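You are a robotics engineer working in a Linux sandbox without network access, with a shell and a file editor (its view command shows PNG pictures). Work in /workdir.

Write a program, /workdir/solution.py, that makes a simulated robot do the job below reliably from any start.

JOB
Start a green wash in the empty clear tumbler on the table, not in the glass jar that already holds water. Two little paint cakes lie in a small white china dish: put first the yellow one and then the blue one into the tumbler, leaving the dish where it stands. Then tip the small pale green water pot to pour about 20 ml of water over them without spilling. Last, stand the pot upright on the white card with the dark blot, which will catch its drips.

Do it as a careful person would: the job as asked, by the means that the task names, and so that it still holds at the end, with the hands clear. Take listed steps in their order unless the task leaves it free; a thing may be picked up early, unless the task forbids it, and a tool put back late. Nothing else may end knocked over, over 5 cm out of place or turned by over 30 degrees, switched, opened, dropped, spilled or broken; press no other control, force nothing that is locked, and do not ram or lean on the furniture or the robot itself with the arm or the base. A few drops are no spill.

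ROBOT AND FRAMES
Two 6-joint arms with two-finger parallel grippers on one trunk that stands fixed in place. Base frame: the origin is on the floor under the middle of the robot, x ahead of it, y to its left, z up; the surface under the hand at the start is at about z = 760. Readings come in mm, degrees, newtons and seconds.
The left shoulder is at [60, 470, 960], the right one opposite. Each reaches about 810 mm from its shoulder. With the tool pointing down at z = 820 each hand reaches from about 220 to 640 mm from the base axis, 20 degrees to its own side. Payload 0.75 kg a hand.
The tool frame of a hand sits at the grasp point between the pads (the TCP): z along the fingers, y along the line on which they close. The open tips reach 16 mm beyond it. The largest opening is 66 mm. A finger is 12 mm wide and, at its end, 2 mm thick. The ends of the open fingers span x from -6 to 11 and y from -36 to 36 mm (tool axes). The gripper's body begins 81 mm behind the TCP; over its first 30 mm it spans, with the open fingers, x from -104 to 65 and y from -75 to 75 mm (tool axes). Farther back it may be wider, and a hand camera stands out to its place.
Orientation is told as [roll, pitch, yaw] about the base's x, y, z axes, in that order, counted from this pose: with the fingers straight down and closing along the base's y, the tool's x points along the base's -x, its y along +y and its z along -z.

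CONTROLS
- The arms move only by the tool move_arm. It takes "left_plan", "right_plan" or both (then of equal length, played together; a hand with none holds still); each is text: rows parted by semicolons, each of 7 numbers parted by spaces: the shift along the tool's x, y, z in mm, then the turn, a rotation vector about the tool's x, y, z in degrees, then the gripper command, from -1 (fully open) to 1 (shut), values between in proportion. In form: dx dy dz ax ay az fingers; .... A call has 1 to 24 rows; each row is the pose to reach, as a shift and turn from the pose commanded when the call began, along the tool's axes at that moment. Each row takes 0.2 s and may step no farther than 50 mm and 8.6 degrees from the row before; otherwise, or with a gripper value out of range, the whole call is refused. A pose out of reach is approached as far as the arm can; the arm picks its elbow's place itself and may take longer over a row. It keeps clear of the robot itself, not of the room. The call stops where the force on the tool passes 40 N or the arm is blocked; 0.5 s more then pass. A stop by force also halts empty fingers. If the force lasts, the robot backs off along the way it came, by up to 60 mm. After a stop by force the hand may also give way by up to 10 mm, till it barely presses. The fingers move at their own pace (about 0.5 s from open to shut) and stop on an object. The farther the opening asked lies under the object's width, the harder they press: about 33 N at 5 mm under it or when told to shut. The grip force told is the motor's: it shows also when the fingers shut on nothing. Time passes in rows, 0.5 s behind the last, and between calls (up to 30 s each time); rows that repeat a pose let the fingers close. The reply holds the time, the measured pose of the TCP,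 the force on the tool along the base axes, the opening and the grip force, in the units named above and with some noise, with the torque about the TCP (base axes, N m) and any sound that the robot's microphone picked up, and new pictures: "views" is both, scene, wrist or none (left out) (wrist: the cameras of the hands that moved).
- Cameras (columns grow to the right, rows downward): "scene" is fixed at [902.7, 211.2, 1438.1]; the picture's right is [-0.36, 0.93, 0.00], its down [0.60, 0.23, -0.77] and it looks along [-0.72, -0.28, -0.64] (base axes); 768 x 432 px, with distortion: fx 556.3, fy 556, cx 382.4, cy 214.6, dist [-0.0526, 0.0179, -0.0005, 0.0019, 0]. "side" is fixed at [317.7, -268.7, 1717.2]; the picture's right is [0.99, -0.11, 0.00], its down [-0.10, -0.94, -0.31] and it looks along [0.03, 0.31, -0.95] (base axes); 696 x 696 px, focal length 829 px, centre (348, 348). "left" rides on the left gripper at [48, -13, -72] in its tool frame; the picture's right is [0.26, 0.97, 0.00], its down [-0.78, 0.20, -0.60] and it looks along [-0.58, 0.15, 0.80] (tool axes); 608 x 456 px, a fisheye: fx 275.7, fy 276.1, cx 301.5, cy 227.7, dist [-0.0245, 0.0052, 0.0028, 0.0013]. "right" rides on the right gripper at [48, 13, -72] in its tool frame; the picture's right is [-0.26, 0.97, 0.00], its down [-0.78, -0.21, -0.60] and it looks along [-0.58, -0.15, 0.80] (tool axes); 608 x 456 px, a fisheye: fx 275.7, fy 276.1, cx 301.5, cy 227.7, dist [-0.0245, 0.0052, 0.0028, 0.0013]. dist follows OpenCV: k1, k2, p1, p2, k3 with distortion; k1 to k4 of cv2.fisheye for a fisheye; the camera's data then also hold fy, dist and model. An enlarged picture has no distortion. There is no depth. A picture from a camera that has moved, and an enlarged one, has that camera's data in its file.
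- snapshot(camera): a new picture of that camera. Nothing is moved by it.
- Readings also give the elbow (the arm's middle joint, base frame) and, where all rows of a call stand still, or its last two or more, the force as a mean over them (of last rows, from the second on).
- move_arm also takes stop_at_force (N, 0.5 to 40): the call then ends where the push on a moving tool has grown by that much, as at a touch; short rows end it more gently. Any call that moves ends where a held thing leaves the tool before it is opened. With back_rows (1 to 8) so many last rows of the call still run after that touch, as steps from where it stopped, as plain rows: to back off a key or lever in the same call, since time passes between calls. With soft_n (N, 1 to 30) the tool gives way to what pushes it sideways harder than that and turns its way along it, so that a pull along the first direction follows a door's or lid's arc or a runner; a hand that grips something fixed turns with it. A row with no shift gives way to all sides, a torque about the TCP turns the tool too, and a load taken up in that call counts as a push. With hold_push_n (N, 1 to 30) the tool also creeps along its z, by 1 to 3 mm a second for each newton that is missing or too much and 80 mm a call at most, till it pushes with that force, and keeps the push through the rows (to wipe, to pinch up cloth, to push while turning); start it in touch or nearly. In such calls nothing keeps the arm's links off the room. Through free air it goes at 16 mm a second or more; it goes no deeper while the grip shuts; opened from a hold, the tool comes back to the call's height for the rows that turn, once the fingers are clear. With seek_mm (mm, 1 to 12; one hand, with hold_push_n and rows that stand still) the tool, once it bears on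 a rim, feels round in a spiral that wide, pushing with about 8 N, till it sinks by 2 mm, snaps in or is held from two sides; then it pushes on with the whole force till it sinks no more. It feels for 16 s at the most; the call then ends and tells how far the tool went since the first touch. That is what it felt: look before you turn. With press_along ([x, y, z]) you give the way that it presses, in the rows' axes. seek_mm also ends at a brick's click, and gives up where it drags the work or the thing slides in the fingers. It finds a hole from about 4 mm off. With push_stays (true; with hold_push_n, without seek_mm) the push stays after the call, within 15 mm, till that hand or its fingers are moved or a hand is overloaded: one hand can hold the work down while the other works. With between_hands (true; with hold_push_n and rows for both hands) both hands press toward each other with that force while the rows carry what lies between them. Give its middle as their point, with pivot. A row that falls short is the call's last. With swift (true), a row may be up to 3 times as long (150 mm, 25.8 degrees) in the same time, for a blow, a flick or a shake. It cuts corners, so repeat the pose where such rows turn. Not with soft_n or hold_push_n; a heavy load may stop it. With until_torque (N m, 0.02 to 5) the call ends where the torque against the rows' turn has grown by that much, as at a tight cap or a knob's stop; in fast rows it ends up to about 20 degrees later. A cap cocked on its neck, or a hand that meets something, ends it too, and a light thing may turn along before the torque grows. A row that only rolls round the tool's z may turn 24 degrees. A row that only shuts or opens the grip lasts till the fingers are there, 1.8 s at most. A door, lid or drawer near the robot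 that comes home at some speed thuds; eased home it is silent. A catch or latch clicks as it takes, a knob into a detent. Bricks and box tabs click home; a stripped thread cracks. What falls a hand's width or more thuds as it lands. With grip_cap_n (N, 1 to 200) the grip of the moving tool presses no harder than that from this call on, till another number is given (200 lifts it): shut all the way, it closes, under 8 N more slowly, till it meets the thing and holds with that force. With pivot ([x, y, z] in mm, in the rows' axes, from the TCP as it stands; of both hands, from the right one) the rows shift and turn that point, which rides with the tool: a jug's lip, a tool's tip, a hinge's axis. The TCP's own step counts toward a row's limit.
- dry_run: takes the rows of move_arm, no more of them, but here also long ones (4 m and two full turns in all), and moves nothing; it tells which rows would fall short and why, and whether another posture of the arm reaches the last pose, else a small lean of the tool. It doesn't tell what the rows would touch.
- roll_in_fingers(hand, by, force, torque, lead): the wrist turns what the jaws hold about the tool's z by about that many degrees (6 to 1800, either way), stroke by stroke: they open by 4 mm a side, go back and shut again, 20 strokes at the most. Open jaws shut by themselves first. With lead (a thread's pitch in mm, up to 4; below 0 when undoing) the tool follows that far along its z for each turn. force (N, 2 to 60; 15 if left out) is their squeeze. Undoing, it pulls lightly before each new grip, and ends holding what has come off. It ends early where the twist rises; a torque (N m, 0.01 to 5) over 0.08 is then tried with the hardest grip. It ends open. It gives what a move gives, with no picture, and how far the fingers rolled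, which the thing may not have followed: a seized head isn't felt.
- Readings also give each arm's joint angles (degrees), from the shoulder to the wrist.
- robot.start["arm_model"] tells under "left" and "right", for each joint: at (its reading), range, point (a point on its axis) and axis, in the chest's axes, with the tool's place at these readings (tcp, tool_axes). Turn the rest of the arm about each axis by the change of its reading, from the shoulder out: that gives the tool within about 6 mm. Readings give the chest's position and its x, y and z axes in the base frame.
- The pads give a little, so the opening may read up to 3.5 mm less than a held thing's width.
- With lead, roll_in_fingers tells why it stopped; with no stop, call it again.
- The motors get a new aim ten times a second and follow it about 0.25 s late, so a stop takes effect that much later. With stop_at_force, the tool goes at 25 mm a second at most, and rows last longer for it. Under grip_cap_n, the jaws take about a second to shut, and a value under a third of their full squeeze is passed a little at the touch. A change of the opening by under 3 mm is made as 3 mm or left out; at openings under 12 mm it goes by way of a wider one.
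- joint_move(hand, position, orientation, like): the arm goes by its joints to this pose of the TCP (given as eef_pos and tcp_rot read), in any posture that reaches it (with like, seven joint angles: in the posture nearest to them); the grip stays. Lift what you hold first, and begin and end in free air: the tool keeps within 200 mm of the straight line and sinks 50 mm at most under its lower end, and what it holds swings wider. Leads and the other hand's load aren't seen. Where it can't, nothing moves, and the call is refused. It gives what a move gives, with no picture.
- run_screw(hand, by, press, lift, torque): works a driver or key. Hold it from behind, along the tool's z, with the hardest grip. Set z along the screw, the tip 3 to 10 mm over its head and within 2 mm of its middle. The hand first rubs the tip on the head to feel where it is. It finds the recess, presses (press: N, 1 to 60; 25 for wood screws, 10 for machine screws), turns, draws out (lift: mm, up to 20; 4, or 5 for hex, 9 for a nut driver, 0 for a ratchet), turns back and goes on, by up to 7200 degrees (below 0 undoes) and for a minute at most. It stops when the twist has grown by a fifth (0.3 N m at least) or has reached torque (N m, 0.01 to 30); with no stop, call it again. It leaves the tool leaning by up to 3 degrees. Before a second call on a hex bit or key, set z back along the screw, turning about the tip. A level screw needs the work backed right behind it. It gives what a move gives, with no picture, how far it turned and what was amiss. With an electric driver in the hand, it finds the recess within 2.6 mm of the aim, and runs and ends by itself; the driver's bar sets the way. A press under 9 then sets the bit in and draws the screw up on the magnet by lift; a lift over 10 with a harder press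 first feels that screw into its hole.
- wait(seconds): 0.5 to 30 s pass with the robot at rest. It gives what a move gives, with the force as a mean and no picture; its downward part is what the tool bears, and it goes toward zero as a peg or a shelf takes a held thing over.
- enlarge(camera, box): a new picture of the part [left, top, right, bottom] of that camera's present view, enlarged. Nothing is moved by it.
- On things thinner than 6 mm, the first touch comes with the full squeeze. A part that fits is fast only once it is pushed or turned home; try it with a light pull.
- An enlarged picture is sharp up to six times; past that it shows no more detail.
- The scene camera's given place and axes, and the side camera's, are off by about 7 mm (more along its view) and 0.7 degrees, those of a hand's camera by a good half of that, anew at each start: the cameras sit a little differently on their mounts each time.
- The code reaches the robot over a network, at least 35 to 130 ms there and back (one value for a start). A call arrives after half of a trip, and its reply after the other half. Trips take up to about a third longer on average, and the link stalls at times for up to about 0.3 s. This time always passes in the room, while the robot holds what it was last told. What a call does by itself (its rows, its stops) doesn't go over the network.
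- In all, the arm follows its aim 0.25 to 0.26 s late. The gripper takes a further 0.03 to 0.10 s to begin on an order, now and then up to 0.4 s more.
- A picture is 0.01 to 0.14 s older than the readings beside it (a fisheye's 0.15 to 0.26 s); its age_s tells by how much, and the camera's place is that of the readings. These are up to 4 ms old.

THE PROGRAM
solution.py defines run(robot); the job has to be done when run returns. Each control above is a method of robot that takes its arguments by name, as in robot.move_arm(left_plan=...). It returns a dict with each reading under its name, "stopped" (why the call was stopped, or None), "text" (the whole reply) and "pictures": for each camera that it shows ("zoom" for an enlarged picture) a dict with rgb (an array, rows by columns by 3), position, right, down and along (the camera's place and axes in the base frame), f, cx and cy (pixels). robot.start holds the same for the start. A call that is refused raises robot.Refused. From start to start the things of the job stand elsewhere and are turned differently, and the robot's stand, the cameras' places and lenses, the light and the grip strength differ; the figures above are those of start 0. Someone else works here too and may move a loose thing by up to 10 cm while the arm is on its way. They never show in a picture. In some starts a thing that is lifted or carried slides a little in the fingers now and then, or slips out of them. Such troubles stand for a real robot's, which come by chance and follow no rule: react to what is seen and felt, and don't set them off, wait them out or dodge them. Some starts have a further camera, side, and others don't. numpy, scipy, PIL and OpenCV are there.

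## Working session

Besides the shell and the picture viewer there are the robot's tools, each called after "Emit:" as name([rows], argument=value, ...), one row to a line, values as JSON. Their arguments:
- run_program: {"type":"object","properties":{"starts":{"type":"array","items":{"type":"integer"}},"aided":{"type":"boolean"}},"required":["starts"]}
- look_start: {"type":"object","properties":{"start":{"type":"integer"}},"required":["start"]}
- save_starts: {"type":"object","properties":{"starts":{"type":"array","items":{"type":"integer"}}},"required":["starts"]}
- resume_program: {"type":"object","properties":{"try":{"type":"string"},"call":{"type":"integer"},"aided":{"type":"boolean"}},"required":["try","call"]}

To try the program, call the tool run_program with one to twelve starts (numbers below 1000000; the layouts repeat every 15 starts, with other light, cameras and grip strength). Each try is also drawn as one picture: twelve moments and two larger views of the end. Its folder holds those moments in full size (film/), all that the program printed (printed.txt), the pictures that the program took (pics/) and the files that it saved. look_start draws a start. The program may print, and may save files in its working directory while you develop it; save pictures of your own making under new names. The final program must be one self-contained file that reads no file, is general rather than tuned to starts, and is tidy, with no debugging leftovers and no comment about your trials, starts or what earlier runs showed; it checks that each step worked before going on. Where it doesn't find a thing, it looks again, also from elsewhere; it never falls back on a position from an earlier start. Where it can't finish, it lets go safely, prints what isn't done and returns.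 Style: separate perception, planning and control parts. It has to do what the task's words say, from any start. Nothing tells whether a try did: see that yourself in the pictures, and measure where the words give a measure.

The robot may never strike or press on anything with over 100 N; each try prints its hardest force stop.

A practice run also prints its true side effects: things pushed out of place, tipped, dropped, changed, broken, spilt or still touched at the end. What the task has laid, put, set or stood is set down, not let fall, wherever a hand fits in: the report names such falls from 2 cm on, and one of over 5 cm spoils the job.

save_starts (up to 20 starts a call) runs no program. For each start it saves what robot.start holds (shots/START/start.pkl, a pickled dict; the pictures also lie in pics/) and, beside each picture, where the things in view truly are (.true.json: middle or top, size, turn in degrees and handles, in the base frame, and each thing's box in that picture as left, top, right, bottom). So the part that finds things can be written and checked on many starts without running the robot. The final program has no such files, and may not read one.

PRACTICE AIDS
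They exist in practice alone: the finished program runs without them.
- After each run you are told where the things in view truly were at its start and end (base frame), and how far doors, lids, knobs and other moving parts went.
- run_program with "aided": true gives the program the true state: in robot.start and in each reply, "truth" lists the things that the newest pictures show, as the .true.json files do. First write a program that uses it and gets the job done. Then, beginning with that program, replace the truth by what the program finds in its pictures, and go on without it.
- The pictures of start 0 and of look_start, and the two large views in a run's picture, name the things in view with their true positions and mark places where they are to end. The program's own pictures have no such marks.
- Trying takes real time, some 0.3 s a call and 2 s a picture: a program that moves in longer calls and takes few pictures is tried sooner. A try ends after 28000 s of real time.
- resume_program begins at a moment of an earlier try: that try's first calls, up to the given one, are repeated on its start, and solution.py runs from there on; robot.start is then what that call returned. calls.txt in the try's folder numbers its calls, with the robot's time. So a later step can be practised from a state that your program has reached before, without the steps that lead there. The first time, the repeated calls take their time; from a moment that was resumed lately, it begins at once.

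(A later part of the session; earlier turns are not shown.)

View /workdir/v/a.png

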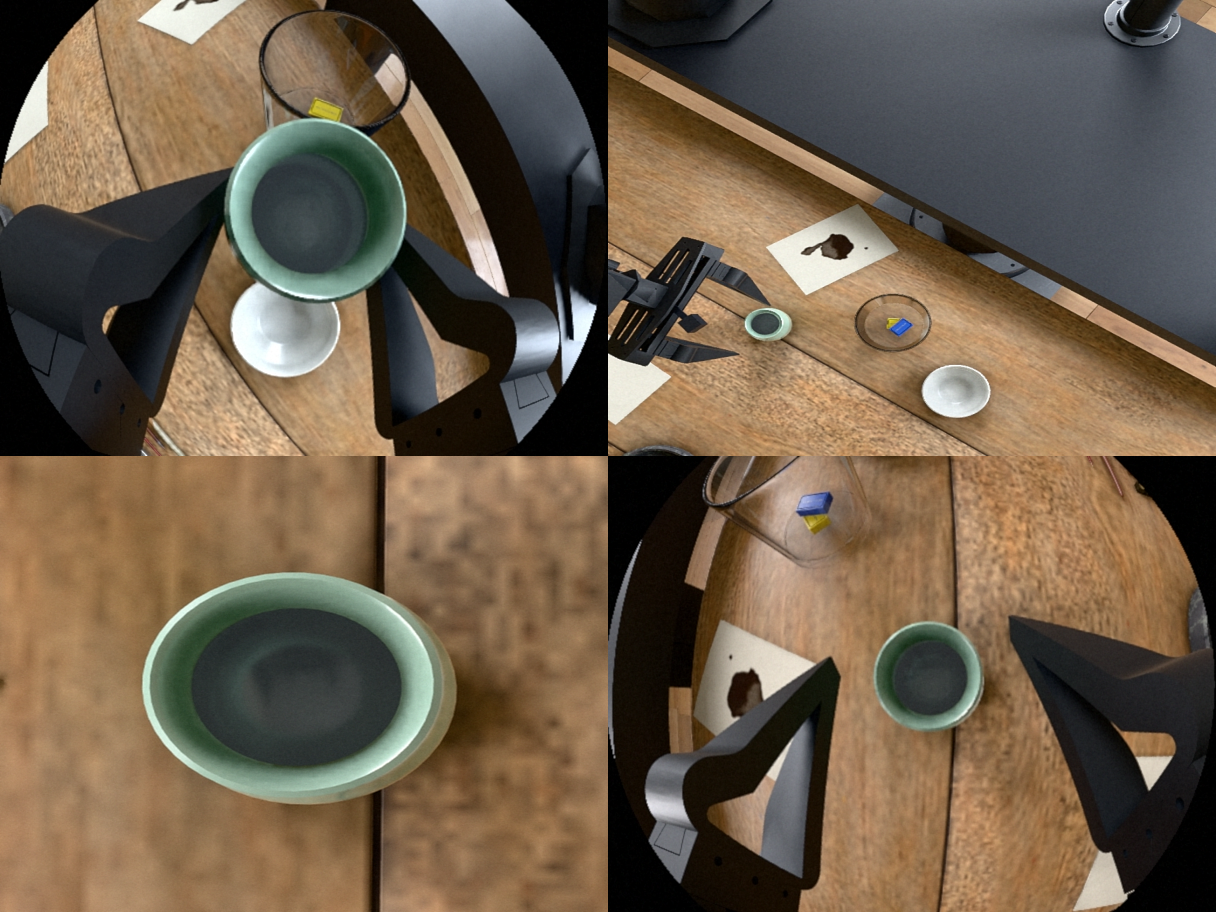

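```bash
cd /workdir && wc -l src/*.py dev/*.py && cat mk.sh && cat src/a_geom.py src/b_view.py src/c_edge.py
```

```text
   120 src/a_geom.py
   283 src/b_view.py
   104 src/c_edge.py
   166 src/d_things.py
    98 src/e_cake.py
   105 src/f_pot.py
    96 src/g_room.py
   128 src/h_arm.py
   104 src/i_clear.py
   261 src/j_plan.py
   223 src/k_ctrl.py
   177 src/m_bench.py
   163 src/n_cakes.py
   197 src/o_pot.py
    24 src/p_run.py
    84 dev/base.py
    61 dev/dbg.py
    19 dev/e1.py
    29 dev/e2.py
    29 dev/e3.py
    14 dev/e4.py
    26 dev/e5.py
    17 dev/e6.py
    11 dev/e7.py
    29 dev/e8.py
    32 dev/hull.py
    45 dev/kin.py
     9 dev/layouts.py
    37 dev/load.py
     9 dev/mont.py
    13 dev/p1.py
    11 dev/p2.py
     8 dev/p3.py
    19 dev/plot.py
    48 dev/reg.py
    11 dev/state.py
    18 dev/t1.py
     2 dev/t2.py
    14 dev/t3.py
    17 dev/t4.py
    15 dev/x1.py
    28 dev/x2.py
    25 dev/x3.py
  2929 total
#!/bin/bash
cd /workdir; cat "$@" > solution.py
"""Start a green wash: two paint cakes into the tumbler, 20 ml of water over them, pot onto the card.

Parts: geometry, perception (table map, things, water level), planning (arm model,
grasps, release, pour), control (soft-jointed arms) and the job itself.
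Units are millimetres and degrees; poses are 4 x 4 matrices in the base frame.
"""
import copy
import itertools

import cv2
import numpy as np
from scipy.optimize import least_squares
from scipy.spatial.transform import Rotation

# ======================================================================================
# Geometry
# ======================================================================================

TABLE_Z = 760.0
UP = np.array([0.0, 0.0, 1.0])
TOOL_DOWN = np.diag([-1.0, 1.0, -1.0])


class Trouble(Exception):
    """A step of the job cannot be done."""


class Unseen(Trouble):
    """A thing is not made out where it was looked for."""

    def __init__(self, name):
        super().__init__(f"the {name} is not made out")
        self.name = name


def unit(v):
    v = np.asarray(v, float)
    return v / (np.linalg.norm(v, axis=-1, keepdims=True) + 1e-12)


def turn(vector):
    """Rotation matrix of a rotation vector in degrees."""
    return cv2.Rodrigues(np.radians(np.asarray(vector, float)))[0]


def turn_of(matrix):
    """Rotation vector in degrees of a rotation matrix."""
    return np.degrees(Rotation.from_matrix(matrix).as_rotvec())


def pose(position, matrix=np.eye(3)):
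    out = np.eye(4)
    out[:3, :3], out[:3, 3] = matrix, position
    return out


def inverse(t):
    return pose(-t[:3, :3].T @ t[:3, 3], t[:3, :3].T)


def apply(t, points):
    return np.asarray(points) @ t[:3, :3].T + t[:3, 3]


def nudged(t, change):
    """The pose shifted by change[:3] and turned in place by change[3:], along base axes."""
    return pose(t[:3, 3] + change[:3], turn(change[3:]) @ t[:3, :3])


def shifted(t, shift):
    return pose(t[:3, 3] + shift, t[:3, :3])


def blend(a, b, part):
    return pose(a[:3, 3] + part * (b[:3, 3] - a[:3, 3]),
                a[:3, :3] @ turn(part * turn_of(a[:3, :3].T @ b[:3, :3])))


def pose_gap(a, b):
    """Distance and angle between two poses."""
    return np.linalg.norm(a[:3, 3] - b[:3, 3]), np.linalg.norm(turn_of(a[:3, :3].T @ b[:3, :3]))


def nearest_rotation(matrix):
    u, _, vt = np.linalg.svd(np.asarray(matrix, float))
    return u @ vt


def heading(azimuth):
    a = np.radians(azimuth)
    return np.array([np.cos(a), np.sin(a), 0.0])


def azimuth_of(v):
    return np.degrees(np.arctan2(v[1], v[0]))


def angle_between(a, b):
    return np.degrees(np.arccos(np.clip(unit(a) @ unit(b), -1, 1)))


def swing_to(a, b):
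    """The least rotation that turns one direction into another."""
    return turn(unit(np.cross(a, b)) * angle_between(a, b))


def slanted(azimuth, slant, spin=0.0):
    """Tool axes: fingers down, leaning out toward the azimuth, spun about themselves."""
    return turn(UP * azimuth) @ turn([0, -slant, 0]) @ TOOL_DOWN @ turn(UP * spin)


def circle(radius, z=0.0, count=72):
    a = np.arange(count) * 2 * np.pi / count
    return np.c_[radius * np.cos(a), radius * np.sin(a), np.full(count, z)]


def on_table(xy, height=0.0):
    return np.array([xy[0], xy[1], TABLE_Z + height])


# ======================================================================================
# Perception: cameras and the map of the table
# ======================================================================================

WOOD = np.array([175.0, 130.0, 90.0])


def blur(image, sigma):
    return cv2.GaussianBlur(np.asarray(image, np.float32), (0, 0), sigma)


def sample(image, pixels):
    """Bilinear values of an image at pixels given as an array [rows, columns, 2]."""
    return cv2.remap(image, np.asarray(pixels, np.float32), None, cv2.INTER_LINEAR,
                     borderMode=cv2.BORDER_REPLICATE)


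class View:
    """A picture with its lens and the pose of its camera, as told and as corrected."""

    def __init__(self, picture):
        self.rgb = np.asarray(picture["rgb"])
        axes = nearest_rotation(np.array([picture["right"], picture["down"], picture["along"]]).T)
        self.told = pose(picture["position"], axes)
        self.pose = self.told.copy()
        self.focal = np.array([picture["f"], picture.get("fy", picture["f"])], float)
        self.model = picture.get("model")
        self.centre = np.array([picture["cx"], picture["cy"]], float) - 0.5
        self.dist = np.asarray(picture.get("dist", np.zeros(5)), float)
        self.size = np.array(self.rgb.shape[1::-1])
        self.gain = np.ones(3)
        self.hidden = None

    @property
    def eye(self):
        return self.pose[:3, 3]

    def _spread(self, angle):
        k, a2 = self.dist, angle * angle
        return 1 + a2 * (k[0] + a2 * (k[1] + a2 * (k[2] + a2 * k[3])))

    def project_local(self, points):
        """Pixels of points given in the camera's own axes."""
        x, y, z = np.moveaxis(points, -1, 0)
        if self.model == "fisheye":
            r = np.hypot(x, y) + 1e-9
            angle = np.minimum(np.arctan2(r, z), 1.8)
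            scale = angle * self._spread(angle) / r
            a, b = x * scale, y * scale
        else:
            z = np.maximum(z, 1e-3)
            a, b = x / z, y / z
            if self.model == "radial":
                k, r2 = self.dist, np.minimum(a * a + b * b, 2.0)
                g = 1 + r2 * (k[0] + r2 * (k[1] + r2 * k[4]))
                a, b = (a * g + 2 * k[2] * a * b + k[3] * (r2 + 2 * a * a),
                        b * g + k[2] * (r2 + 2 * b * b) + 2 * k[3] * a * b)
        return np.stack([a, b], -1) * self.focal + self.centre

    def project(self, points):
        return self.project_local((np.asarray(points) - self.eye) @ self.pose[:3, :3])

    def rays(self, pixels):
        """Unit directions in the base frame of a list of pixels."""
        flat = (np.asarray(pixels, float).reshape(-1, 2) - self.centre) / self.focal
        if self.model == "fisheye":
            r = np.linalg.norm(flat, axis=1) + 1e-12
            angle = r
            for _ in range(8):
                angle = r / self._spread(angle)
            local = np.c_[flat * (np.sin(angle) / r)[:, None], np.cos(angle)]
        else:
            if self.model == "radial":
                flat = cv2.undistortPoints(flat[:, None], np.eye(3), self.dist)[:, 0]
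            local = unit(np.c_[flat, np.ones(len(flat))])
        return local @ self.pose[:3, :3].T

    def on_plane(self, pixels, z):
        rays = self.rays(pixels)
        return self.eye + rays * ((z - self.eye[2]) / np.minimum(rays[:, 2], -1e-3))[:, None]

    def shows(self, pixels, margin=2):
        """Which pixels lie inside the picture and aren't covered by the camera's own hand."""
        ok = np.all((pixels >= margin) & (pixels <= self.size - 1 - margin), axis=-1)
        if self.model == "fisheye":
            ok &= np.linalg.norm(pixels - self.centre, axis=-1) < 0.48 * self.size[0]
        if self.hidden is not None:
            at = np.clip(np.round(pixels), 0, self.size - 1).astype(int)
            ok &= ~self.hidden[at[..., 1], at[..., 0]]
        return ok

    def mm_per_pixel(self, point):
        return np.linalg.norm(np.asarray(point) - self.eye, axis=-1) / self.focal[0]

    def colours(self, sigma=0.7):
        """The picture with its colour cast and brightness evened out."""
        return blur(self.rgb, sigma) * self.gain.astype(np.float32)

    def balance(self):
        """Takes the wood of the table as the reference for colour."""
        pixels = self.project(TOP.grid(TABLE_Z)[100:500:8, 200:-200:8])
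        seen = sample(self.rgb, pixels)[self.shows(pixels)].astype(float)
        wood = seen[(seen[:, 0] > 45) & (seen[:, 0] > 1.25 * seen[:, 2]) & (seen[:, 0] > 1.08 * seen[:, 1])]
        if len(wood) > 50:
            self.gain = WOOD / np.median(wood, axis=0)


class Sheet:
    """A level grid of points over the table, on which pictures are laid out flat."""

    def __init__(self, low, high, step=1.0):
        self.low, self.step = np.array(low, float), step
        self.shape = tuple(np.round((np.array(high) - self.low) / step).astype(int))
        self.xy = self.low + step * np.stack(np.indices(self.shape), -1)

    def away(self, xy):
        return np.linalg.norm(self.xy - xy, axis=-1)

    def peak(self, values):
        return self.xy.reshape(-1, 2)[values.argmax()]

    def grid(self, z):
        return np.concatenate([self.xy, np.full(self.shape + (1,), z)], -1)

    def lay(self, view, image, z):
        """The image seen on the plane at height z, and where it is seen at all."""
        pixels = view.project(self.grid(z))
        return sample(image, pixels), view.shows(pixels)


TOP = Sheet([150, -560], [850, 700])
PATCH = 24


def grain(view):
    """The wood grain that a view shows, laid flat, and a weight for each point of it."""
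    r, g, b = np.moveaxis(view.colours(2), -1, 0)
    wood = ((r > 50) & (r > 1.25 * b) & (r > 1.05 * g)).astype(np.uint8)
    wood = cv2.morphologyEx(wood, cv2.MORPH_CLOSE, np.ones((5, 5)))
    flat, seen = TOP.lay(view, np.dstack([view.rgb.mean(2), wood]).astype(np.float32), TABLE_Z)
    away = np.linalg.norm(TOP.grid(TABLE_Z) - view.eye, axis=-1)
    coarse = away ** 2 / (view.focal[0] * max(view.eye[2] - TABLE_Z, 1.0))
    seen &= (flat[..., 1] > 0.5) & (coarse < (3.5 if view.model == "fisheye" else 9.0))
    valid = cv2.erode(seen.astype(np.uint8), np.ones((5, 5))).astype(np.float32)
    grey = np.log(flat[..., 0] + 10) * valid
    near, wide = blur(valid, 1.2) + 1e-4, blur(valid, 5) + 1e-4
    detail = (blur(grey, 1.2) / near - blur(grey, 5) / wide) * valid
    detail /= np.sqrt(blur(detail ** 2, 5) / wide + 1e-4)
    return detail, (valid / np.maximum(coarse, 0.8) ** 2).astype(np.float32)


def match_grain(first, second, search, step):
    """Pairs of table points (in the first, in the second) that show the same grain."""
    cover = [cv2.blur((g[1] > 0).astype(np.float32), (2 * PATCH, 2 * PATCH))[::step, ::step]
             for g in (first, second)]
    reach = PATCH + search
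    a, b = np.pad(first[0], PATCH), np.pad(second[0], reach)
    pairs = []
    for i, j in np.argwhere((cover[0] > 0.8) & (cover[1] > 0.7)) * step:
        score = cv2.matchTemplate(b[i:i + 2 * reach + 1, j:j + 2 * reach + 1],
                                  a[i:i + 2 * PATCH + 1, j:j + 2 * PATCH + 1], cv2.TM_CCOEFF_NORMED)
        _, best, _, (v, u) = cv2.minMaxLoc(score)
        if best > 0.35 and 0 < min(u, v) and max(u, v) < 2 * search:
            pairs.append([i, j, i - search + u + peak_offset(score[u - 1:u + 2, v]),
                          j - search + v + peak_offset(score[u, v - 1:v + 2])])
    pairs = np.array(pairs).reshape(-1, 4)
    return pairs[:, :2] + TOP.low, pairs[:, 2:] + TOP.low


def peak_offset(three):
    """Where the top of a parabola through three values lies, from the middle one."""
    before, middle, after = three
    return (after - before) / (2 * (2 * middle - before - after) + 1e-9)


def rays_to(camera, xy):
    return unit((np.c_[xy, np.full(len(xy), TABLE_Z)] - camera[:3, 3]) @ camera[:3, :3])


def table_hits(cameras, rays):
    """Where rays (in camera axes) meet the table; one camera for all rays, or one for each."""
    rays = np.einsum("...ij,...j->...i", cameras[..., :3, :3], rays)
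    return cameras[..., :2, 3] + rays[:, :2] * ((TABLE_Z - cameras[..., 2, 3]) / rays[:, 2])[:, None]


class TableMap:
    """The grain of the table top. A camera that sees some of it can be located on it."""

    def __init__(self, views=()):
        self.total = np.zeros(TOP.shape, np.float32)
        self.weight = np.zeros(TOP.shape, np.float32)
        for view in views:
            self.add(view)

    def add(self, view):
        detail, weight = grain(view)
        self.total += detail * weight
        self.weight += weight

    def rescale(self, xy, factor):
        """Stretches the map about a point of the table."""
        warp = np.c_[factor * np.eye(2), (1 - factor) * (xy - TOP.low)[::-1]]
        self.total, self.weight = (cv2.warpAffine(layer, warp, TOP.shape[::-1]) for layer in (self.total, self.weight))

    def locate(self, view, search=30, tolerance=1.0):
        """Corrects the view's pose. Returns whether the grain settled it."""
        known = (self.total / (self.weight + 1e-6), self.weight)
        guess, change = view.pose, np.zeros(6)
        slack = np.array([15, 15, 15, 5, 5, 5.0])
        for reach, step in ((search, 20), (7, 24), (4, 16)):
            here, there = match_grain(grain(view), known, reach, step)
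            if len(here) >= 10 and reach == search:
                agree = cv2.findHomography(here, there, cv2.RANSAC, 2.5)[1][:, 0] > 0
                here, there = here[agree], there[agree]
            if len(here) < 10:
                view.pose = guess
                return False
            rays = rays_to(view.pose, here)
            fit = least_squares(
                lambda x: np.r_[(table_hits(nudged(guess, x), rays) - there).ravel(), x / slack],
                change, loss="cauchy", f_scale=tolerance / 2)
            change = fit.x
            view.pose = nudged(guess, change)
        good = np.linalg.norm(fit.fun[:-6].reshape(-1, 2), axis=1) < tolerance
        spread = np.sqrt(np.diag(np.linalg.inv(fit.jac.T @ fit.jac)))
        view.info = (len(good), int(good.sum()), spread[:3].max().round(2), spread[3:].max().round(2))
        if good.sum() >= 25 and good.mean() > 0.5 and spread[3:].max() < 1.0:
            return True
        view.pose = guess
        return False


def adjust_views(views, by_hand):
    """Moves the cameras till all views agree on the grain. One hand's views share most of their error."""
    owner = [next((n for n, own in enumerate(by_hand) if view in own), None) for view in views]
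    shared = 9 * len(by_hand)
    slack = np.r_[np.tile([5, 5, 5, 5, 5, 5, 3, 3, 3], len(by_hand)),
                  np.ravel([[8] * 3 + [0.7] * 3 if n is None else [1.2] * 3 + [0.5] * 3 for n in owner])]
    told_height = np.mean([view.told[2, 3] for view in views]) - TABLE_Z

    def cameras(x):
        out = []
        for view, n, own in zip(views, owner, x[shared:].reshape(-1, 6)):
            common = np.zeros(9) if n is None else x[9 * n:9 * n + 9]
            out.append(nudged(shifted(view.told @ pose(common[3:6], turn(common[6:])), common[:3]), own))
        return np.array(out)

    x = np.zeros(len(slack))
    for search, softness in ((10, 3.0), (4, 0.5)):
        grains, links = [grain(view) for view in views], []
        for i, j in zip(*np.triu_indices(len(views), 1)):
            here, there = match_grain(grains[i], grains[j], search, 40)
            links.append(np.c_[np.tile([i, j], (len(here), 1)),
                               rays_to(views[i].pose, here), rays_to(views[j].pose, there)])
        links = np.vstack(links)
        first, second = links[:, :2].astype(int).T

        def misfit(x):
            at = cameras(x)
            gaps = (table_hits(at[first], links[:, 2:5]) - table_hits(at[second], links[:, 5:])).ravel()
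            gaps *= told_height / (at[:, 2, 3].mean() - TABLE_Z)
            return np.r_[2 * softness * np.sign(gaps) * np.sqrt(np.log1p((gaps / softness) ** 2)), x / slack]

        x = least_squares(misfit, x, x_scale=slack, max_nfev=20).x
        for view, camera in zip(views, cameras(x)):
            view.pose = camera


def map_table(fixed, by_hand):
    """Returns the map made of the fixed cameras' and the hands' views, and the views that fit it."""
    views = fixed + [view for own in by_hand for view in own]
    for seed in views:
        placed, draft = [seed], TableMap([seed])
        for view in views * 2:
            if view not in placed and draft.locate(view, search=70, tolerance=3.0):
                draft.add(view)
                placed.append(view)
        if len(placed) >= 3:
            adjust_views(placed, by_hand)
            return TableMap(placed), placed
    raise Trouble("the cameras' views of the table could not be matched")


# ======================================================================================
# Perception: edges, and the hand's own fingers
# ======================================================================================

TIP_Z = 16.0
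FULL_GAP = 66.0
TIP_MIDDLE = np.array([3.5, 0.0, TIP_Z])


def normals_of(curve):
    """Unit normals of a closed curve of pixels, pointing outward."""
    along = unit(np.roll(curve, -1, 0) - np.roll(curve, 1, 0))
    normals = np.c_[along[:, 1], -along[:, 0]]
    return normals * np.sign(np.sum(normals * (curve - curve.mean(0))))


def profiles(image, points, normals, reach):
    """The image along each normal, every half pixel, and the offsets of these samples."""
    offsets = np.arange(-np.ceil(reach) - 1, np.ceil(reach) + 1.1, 0.5)
    return sample(image, points[:, None] + offsets[:, None] * normals[:, None]), offsets


def strongest(response, offsets):
    """Offset and height of the top of each row."""
    rows, top = np.arange(len(response)), 1 + response[:, 1:-1].argmax(1)
    fine = np.clip(peak_offset([response[rows, top + k] for k in (-1, 0, 1)]), -1, 1)
    return offsets[top] + 0.5 * fine, response[rows, top]


def find_steps(image, points, normals, reach):
    """Where along each normal the image rises most steeply: the pixels and the rise per pixel."""
    values, offsets = profiles(image, points, normals, reach)
    offset, rise = strongest(values[:, 2:] - values[:, :-2], offsets[1:-1])
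    return points + offset[:, None] * normals, rise


def finger_corners(gap, back):
    """Corners of the cross sections of the finger on the +y side, at distances back from its end.

    Shape [distances, 4, 3] in the tool frame: -x inside, +x inside, +x outside, -x outside.
    """
    d = np.asarray(back, float)
    low, high = -1.2 - 0.39 * np.minimum(d, 66), 8.2 + 0.205 * d + np.clip(d - 50, 0, 9)
    inside, outside = gap / 2 + 0.105 * d, gap / 2 + np.minimum(1.8 + 0.46 * d, 25.0)
    return np.stack([np.c_[x, y, TIP_Z - d] for x, y in
                     ((low, inside), (high, inside), (high, outside), (low, outside))], 1)


def fingertip_outline(gap):
    """Points along the fingertips' outline as the hand camera sees it, and the way that it runs."""
    corners = finger_corners(gap, np.linspace(0, 24, 9))
    end = corners[0, 0] + np.linspace(0.2, 0.8, 5)[:, None] * (corners[0, 1] - corners[0, 0])
    edges = corners[:0:-1, 0], end, corners[1:, 2]
    points = np.vstack(edges)
    along = np.vstack([np.gradient(edge, axis=0) for edge in edges])
    mirror = np.array([1, -1, 1])
    return np.vstack([points, points * mirror]), np.vstack([along, -along * mirror])


def calibrate_mount(views, mount):
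    """The hand camera's true pose in the tool frame, from its views of the open fingers."""
    grey = blur(np.mean([view.rgb.mean(2) for view in views], axis=0), 0.6)
    points, along = fingertip_outline(FULL_GAP)

    def outline(shift):
        return views[0].project_local((points - shift - mount[:3, 3]) @ mount[:3, :3])

    along = unit(outline(-0.01 * along) - outline(0))
    normals = np.c_[along[:, 1], -along[:, 0]]
    trials = (np.indices((19, 19, 19)).reshape(3, -1).T - 9) * 1.5
    pixels, level = outline(trials[:, None]), np.log(grey + 15)
    contrast = np.minimum(sample(level, pixels + 2 * normals) - sample(level, pixels - 2 * normals), 1.0)
    shift = trials[contrast.sum(1).argmax()]
    for reach in (5, 2):
        found, _ = find_steps(grey, outline(shift), normals, reach)
        fit = least_squares(lambda x: np.sum((outline(x) - found) * normals, 1), shift, loss="cauchy", f_scale=0.4)
        shift = fit.x
    views[0].info = np.abs(fit.fun).mean()
    if np.median(np.abs(fit.fun)) > 0.8:
        raise Trouble("the fingers were not made out in the hand camera")
    return shifted(mount, shift)


def hand_shadow(view, tool, gap):
    """Mask of the pixels that the fingers and the gripper's body cover in a hand camera's view."""
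    sections = finger_corners(gap, np.arange(0, 81, 5))
    pieces = [np.vstack(pair) * side for pair in zip(sections, sections[1:]) for side in ([1, 1, 1], [1, -1, 1])]
    pieces += [np.array([[x, y + dy, z] for x, z in ((-15, -62), (-90, -62), (-15, -78)) for dy in (0, 10)])
               for y in range(-80, 80, 10)]
    return shadow(view, tool, pieces)


def shadow(view, frame, pieces):
    """Mask of the pixels covered by convex pieces, each given by points in the frame."""
    mask = np.zeros(view.rgb.shape[:2], np.uint8)
    for piece in pieces:
        local = apply(inverse(view.pose) @ frame, piece)
        if local[:, 2].min() > 1:
            pixels = np.clip(view.project_local(local), -5000, 5000)
            cv2.fillConvexPoly(mask, cv2.convexHull(np.round(pixels).astype(np.int32)), 1)
    width = 2 * int(0.008 * view.focal[0]) + 1
    return cv2.dilate(mask, np.ones((width, width))) > 0
```

```bash
cd /workdir && cat src/d_things.py src/g_room.py
```

```text
# ======================================================================================
# Perception: where the things stand
# ======================================================================================

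DISH_RADIUS, DISH_HEIGHT = 37.0, 24.6
TUMBLER_RADIUS, TUMBLER_HEIGHT = 38.7, 91.0
CARD_SIZE, CARD_THICKNESS = np.array([127.0, 89.0]), 1.3


def ramp(values, zero, one):
    return np.clip((values - zero) / (one - zero), 0, 1)


def tints(view, sigma=0.7):
    """For each pixel: green against red, blue against green (both as logarithms) and brightness."""
    r, g, b = np.moveaxis(view.colours(sigma) + 4, -1, 0)
    return np.log(g / r), np.log(b / g), np.maximum(g, b)


def whiteness(view):
    green, blue, light = tints(view)
    return (ramp(green, -0.22, -0.14) * ramp(green, 0.07, 0.02) * ramp(blue, -0.28, -0.19)
            * ramp(blue, 0.25, 0.15) * ramp(light, 90, 120))


def paint(view, colour):
    """How much each pixel looks like the yellow or the blue cake."""
    green, blue, light = tints(view)
    if colour == "yellow":
        return ramp(blue, -0.6, -1.0) * ramp(green, -0.32, -0.22) * ramp(light, 70, 120)
    return ramp(blue, 0.15, 0.4) * ramp(green, 0.05, 0.2) * ramp(light, 45, 85)


def annulus(inner, outer):
    size = int(outer) + 2
    away = np.hypot(*(np.indices((2 * size + 1,) * 2) - size))
    weights = ramp(away, inner - 0.5, inner + 0.5) * ramp(away, outer + 0.5, outer - 0.5)
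    return (weights / weights.sum()).astype(np.float32)


def mean_over(flat, seen, kernel):
    """Mean of a laid-out image under the kernel, and the share of the kernel that is seen."""
    share = cv2.filter2D(seen.astype(np.float32), -1, kernel, borderType=cv2.BORDER_CONSTANT)
    total = cv2.filter2D((flat * seen).astype(np.float32), -1, kernel, borderType=cv2.BORDER_CONSTANT)
    return total / np.maximum(share, 0.05), share


def dish_score(view, sheet):
    """A white disc at the rim's height with no white round it."""
    white, seen = sheet.lay(view, whiteness(view), TABLE_Z + DISH_HEIGHT)
    rim, share = mean_over(white, seen, annulus(27, 35))
    score = rim - mean_over(white, seen, annulus(40, 50))[0]
    for colour in ("yellow", "blue"):
        flat, _ = sheet.lay(view, paint(view, colour), TABLE_Z + 15)
        score += 0.25 * ramp(mean_over(flat, seen, annulus(0, 28))[0], 0, 0.04)
    return score, share


def tumbler_score(view, sheet):
    """A thin dark ring at the rim's height."""
    grey, seen = sheet.lay(view, np.log(view.rgb.mean(2, dtype=np.float32) + 10), TABLE_Z + TUMBLER_HEIGHT)
    line = ramp(cv2.morphologyEx(blur(grey, 0.8), cv2.MORPH_BLACKHAT, np.ones((7, 7))), 0.1, 0.4)
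    ring, share = mean_over(line, seen, annulus(TUMBLER_RADIUS - 1.5, TUMBLER_RADIUS + 1.5))
    beside = [mean_over(line, seen, annulus(TUMBLER_RADIUS + d - 2, TUMBLER_RADIUS + d + 2))[0] for d in (-7, 7)]
    return ring - np.maximum(*beside), share


def pot_score(view, sheet):
    """No wood's red wherever the pot's body would be, wood farther out, and pale green glaze at the mouth."""
    green, blue, light = tints(view)
    cool = ramp(green, -0.12, -0.04) * ramp(green, 0.35, 0.25) * ramp(blue, 0.3, 0.15)
    pale = ramp(green, -0.04, 0.02) * ramp(green - blue, 0.07, 0.14) * ramp(light, 50, 80)
    body, share = np.mean([mean_over(*sheet.lay(view, cool, TABLE_Z + height), annulus(0, radius))
                           for height, radius in ((8, 20), (27, 22), (52, 19))], axis=0)
    around = mean_over(*sheet.lay(view, cool, TABLE_Z + 27), annulus(32, 50))[0]
    glaze = mean_over(*sheet.lay(view, pale, TABLE_Z + 52), annulus(0, 24))[0]
    return (body - around) * ramp(glaze, 0.04, 0.2), share


def card_score(view, sheet):
    """A dark spot amid white."""
    white, seen = sheet.lay(view, whiteness(view), TABLE_Z + 1)
    light, _ = sheet.lay(view, tints(view)[2], TABLE_Z + 1)
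    paper, share = mean_over(white, seen, annulus(30, 42))
    blot = mean_over(ramp(light, 130, 90) * (1 - white), seen, annulus(0, 22))[0]
    return ramp(paper, 0.5, 1.0) * ramp(blot, 0.0, 0.3), share


def cake_score(colour, view, sheet):
    """A small patch of a cake's colour."""
    flat, seen = sheet.lay(view, paint(view, colour), TABLE_Z + 10)
    patch, share = mean_over(flat, seen, annulus(0, 8))
    return patch - 2 * mean_over(flat, seen, annulus(19, 27))[0], share


def bare_score(view, sheet):
    """Nothing but wood."""
    green, blue, light = tints(view, 1.5)
    wood = ramp(green, -0.12, -0.2) * ramp(blue, -0.12, -0.2) * ramp(blue, -0.9, -0.7) * ramp(light, 25, 45)
    return mean_over(*sheet.lay(view, wood, TABLE_Z), annulus(0, 28))


def score_maps(views, score, sheet):
    """Each view's score at each place of the sheet, and the share of the thing that it would see there."""
    return np.swapaxes([score(view, sheet) for view in views], 0, 1)


def best_scores(views, score, sheet):
    """At each place of the sheet, the best score among the views that see the place well."""
    values, shares = score_maps(views, score, sheet)
    return np.max(values * ramp(shares, 0.5, 0.9), axis=0)


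def white_edge(view, pixels, normals, reach):
    """Where white china gives way to wood."""
    colours = view.colours()
    found, rise = find_steps(colours[..., 0] - 1.9 * colours[..., 2], pixels, normals, reach)
    return found, rise > 8


def dark_line(view, pixels, normals, reach):
    """The middle of a dark line about 2 mm wide."""
    half = max(1.0, 1.2 / view.mm_per_pixel(view.on_plane(pixels[:1], TABLE_Z + TUMBLER_HEIGHT)[0]))
    grey = blur(np.log(view.rgb.mean(2) + 10), 0.7 * half)
    aside = int(round(4 * half))
    values, offsets = profiles(grey, pixels, normals, reach + aside / 2)
    depth = np.minimum(values[:, :-2 * aside], values[:, 2 * aside:]) - values[:, aside:-aside]
    offset, depth = strongest(depth, offsets[aside:-aside])
    return pixels + offset[:, None] * normals, depth > 0.08


def fit_rim(view, edge, xy, radius, height):
    """A level circle near xy: its centre, its radius as seen, and the share of its visible part that is borne out."""
    xy = np.array(xy, float)
    for reach in (8, 3, 1.5):
        pixels = view.project(circle(radius, count=120) + on_table(xy, height))
        pixel = view.mm_per_pixel(on_table(xy, height))
        found, clear = edge(view, pixels, normals_of(pixels), max(2, reach / pixel))
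        shown = view.shows(pixels)
        points = view.on_plane(found, TABLE_Z + height)[clear & shown, :2]
        if len(points) < 15:
            return xy, radius, 0.0
        fit = least_squares(lambda c: np.linalg.norm(points - c, axis=1) - radius, xy,
                            loss="cauchy", f_scale=reach / 6)
        xy = fit.x
    return xy, radius + np.median(fit.fun), np.sum(np.abs(fit.fun) < max(0.8, pixel)) / max(shown.sum(), 35)


def fit_card(views, near):
    """The card's middle near a point, its turn, and how clearly the views show its edges there."""
    sheet = Sheet(near - 130, near + 130, step=2.0)
    laid = [sheet.lay(view, whiteness(view), TABLE_Z + CARD_THICKNESS) for view in views]
    white = np.max([flat * seen for flat, seen in laid], axis=0)
    seen = np.any([seen for _, seen in laid], axis=0)
    close = sheet.away(near) < 35
    around = np.stack(np.indices((91, 91)), -1) * 2.0 - 90
    fits = []
    for angle in range(0, 180, 3):
        beyond = np.max(np.abs(around @ turn(UP * angle)[:2, :2]) - CARD_SIZE / 2, axis=-1)
        bands = [(np.abs(beyond - middle) < 4).astype(np.float32) for middle in (-4, 4)]
        (inner, share), (outer, _) = (mean_over(white, seen, band / band.sum()) for band in bands)
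        score = (inner - outer) * ramp(share, 0.1, 0.4) * close
        fits.append((sheet.peak(score), angle, score.max()))
    return max(fits, key=lambda fit: fit[2])


# ======================================================================================
# Perception: keeping track of the table
# ======================================================================================

WORK_AREA = Sheet([200, -380], [680, 480])
FINDERS = {"dish": (dish_score, 0.6), "tumbler": (tumbler_score, 0.22),
           "pot": (pot_score, 0.4), "card": (card_score, 0.5)}
FARTHEST_SHIFT = 130.0


class Room:
    """What is known of the table: its map, the fixed cameras' true poses and the places of the things."""

    def __init__(self, robot, by_hand):
        self.robot = robot
        fixed = {name: self.snapshot(name) for name in ("scene", "side") if name in robot.start["pictures"]}
        self.table, self.first_views = map_table(list(fixed.values()), by_hand)
        self.cameras = {name: view.pose for name, view in fixed.items() if view in self.first_views}
        self.places = {}
        self.scaled = False

    def snapshot(self, name):
        view = View(self.robot.snapshot(camera=name)["pictures"][name])
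        view.balance()
        return view

    def fixed_views(self):
        views = [self.snapshot(name) for name in self.cameras]
        for view, camera in zip(views, self.cameras.values()):
            view.pose = camera
        return views

    def find(self, views, names):
        """Looks for things wherever they are. Returns the names of those that the views don't show."""
        missing = []
        for name in names:
            score, least = FINDERS[name]
            values, shares = score_maps(views, score, WORK_AREA)
            weights = ramp(shares, 0.5, 0.9)
            mean = np.sum(values * weights, axis=0) / (weights.sum(0) + 0.3)
            if mean.max() > least:
                self.places[name] = WORK_AREA.peak(mean)
            else:
                missing.append(name)
        return missing

    def sight(self, name, views):
        """Where near its known place the views show a thing (or None), and whether it may be at that place still."""
        score, least = FINDERS[name]
        sheet = Sheet(self.places[name] - 180, self.places[name] + 180)
        away = sheet.away(self.places[name])
        values, shares = score_maps(views, score, sheet)
        best = np.max(values * ramp(shares, 0.5, 0.9), axis=0) * (away < FARTHEST_SHIFT)
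        if best.max() < least:
            return None, True
        return sheet.peak(best), np.max((values * (shares > 0.25))[:, away < 7]) > 0.6 * best.max()

    def refresh(self, views):
        """Follows things that no view shows in their old places and some view shows nearby."""
        for name in self.places:
            xy, unmoved = self.sight(name, views)
            if not unmoved:
                self.places[name] = xy

    def rescale(self, view, radius):
        """Sets the map's scale by the dish, which the view shows with this radius."""
        height = view.eye[2] - TABLE_Z
        factor = height / (radius / DISH_RADIUS * (height - DISH_HEIGHT) + DISH_HEIGHT)
        if abs(factor - 1) < 0.025:
            middle = self.places["dish"]
            self.table.rescale(middle, factor)
            self.places = {name: middle + factor * (xy - middle) for name, xy in self.places.items()}
            self.cameras = {name: shifted(camera, (factor - 1) * (camera[:3, 3] - on_table(middle)))
                            for name, camera in self.cameras.items()}
        self.scaled = True


def cake_spots(views, colour, near):
    """Places within reach of a fall from near a point that may be a cake, nearest first."""
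    sheet = Sheet(near - 280, near + 280)
    best = best_scores(views, lambda view, sheet: cake_score(colour, view, sheet), sheet)
    spots = []
    while best.max() > 0.3:
        spots.append(sheet.peak(best))
        best[sheet.away(spots[-1]) < 25] = 0
    return sorted(spots, key=lambda xy: np.linalg.norm(xy - near))


def bare_spots(views, near):
    """Places round a point where the views show the bare table, nearest first."""
    sheet = Sheet(near - 180, near + 180)
    bare = best_scores(views, bare_score, sheet) > 0.93
    spots = sheet.xy[::10, ::10][(bare & (sheet.xy[..., 0] > WORK_AREA.low[0] + 120))[::10, ::10]]
    return sorted(spots, key=lambda xy: np.linalg.norm(xy - near))
```

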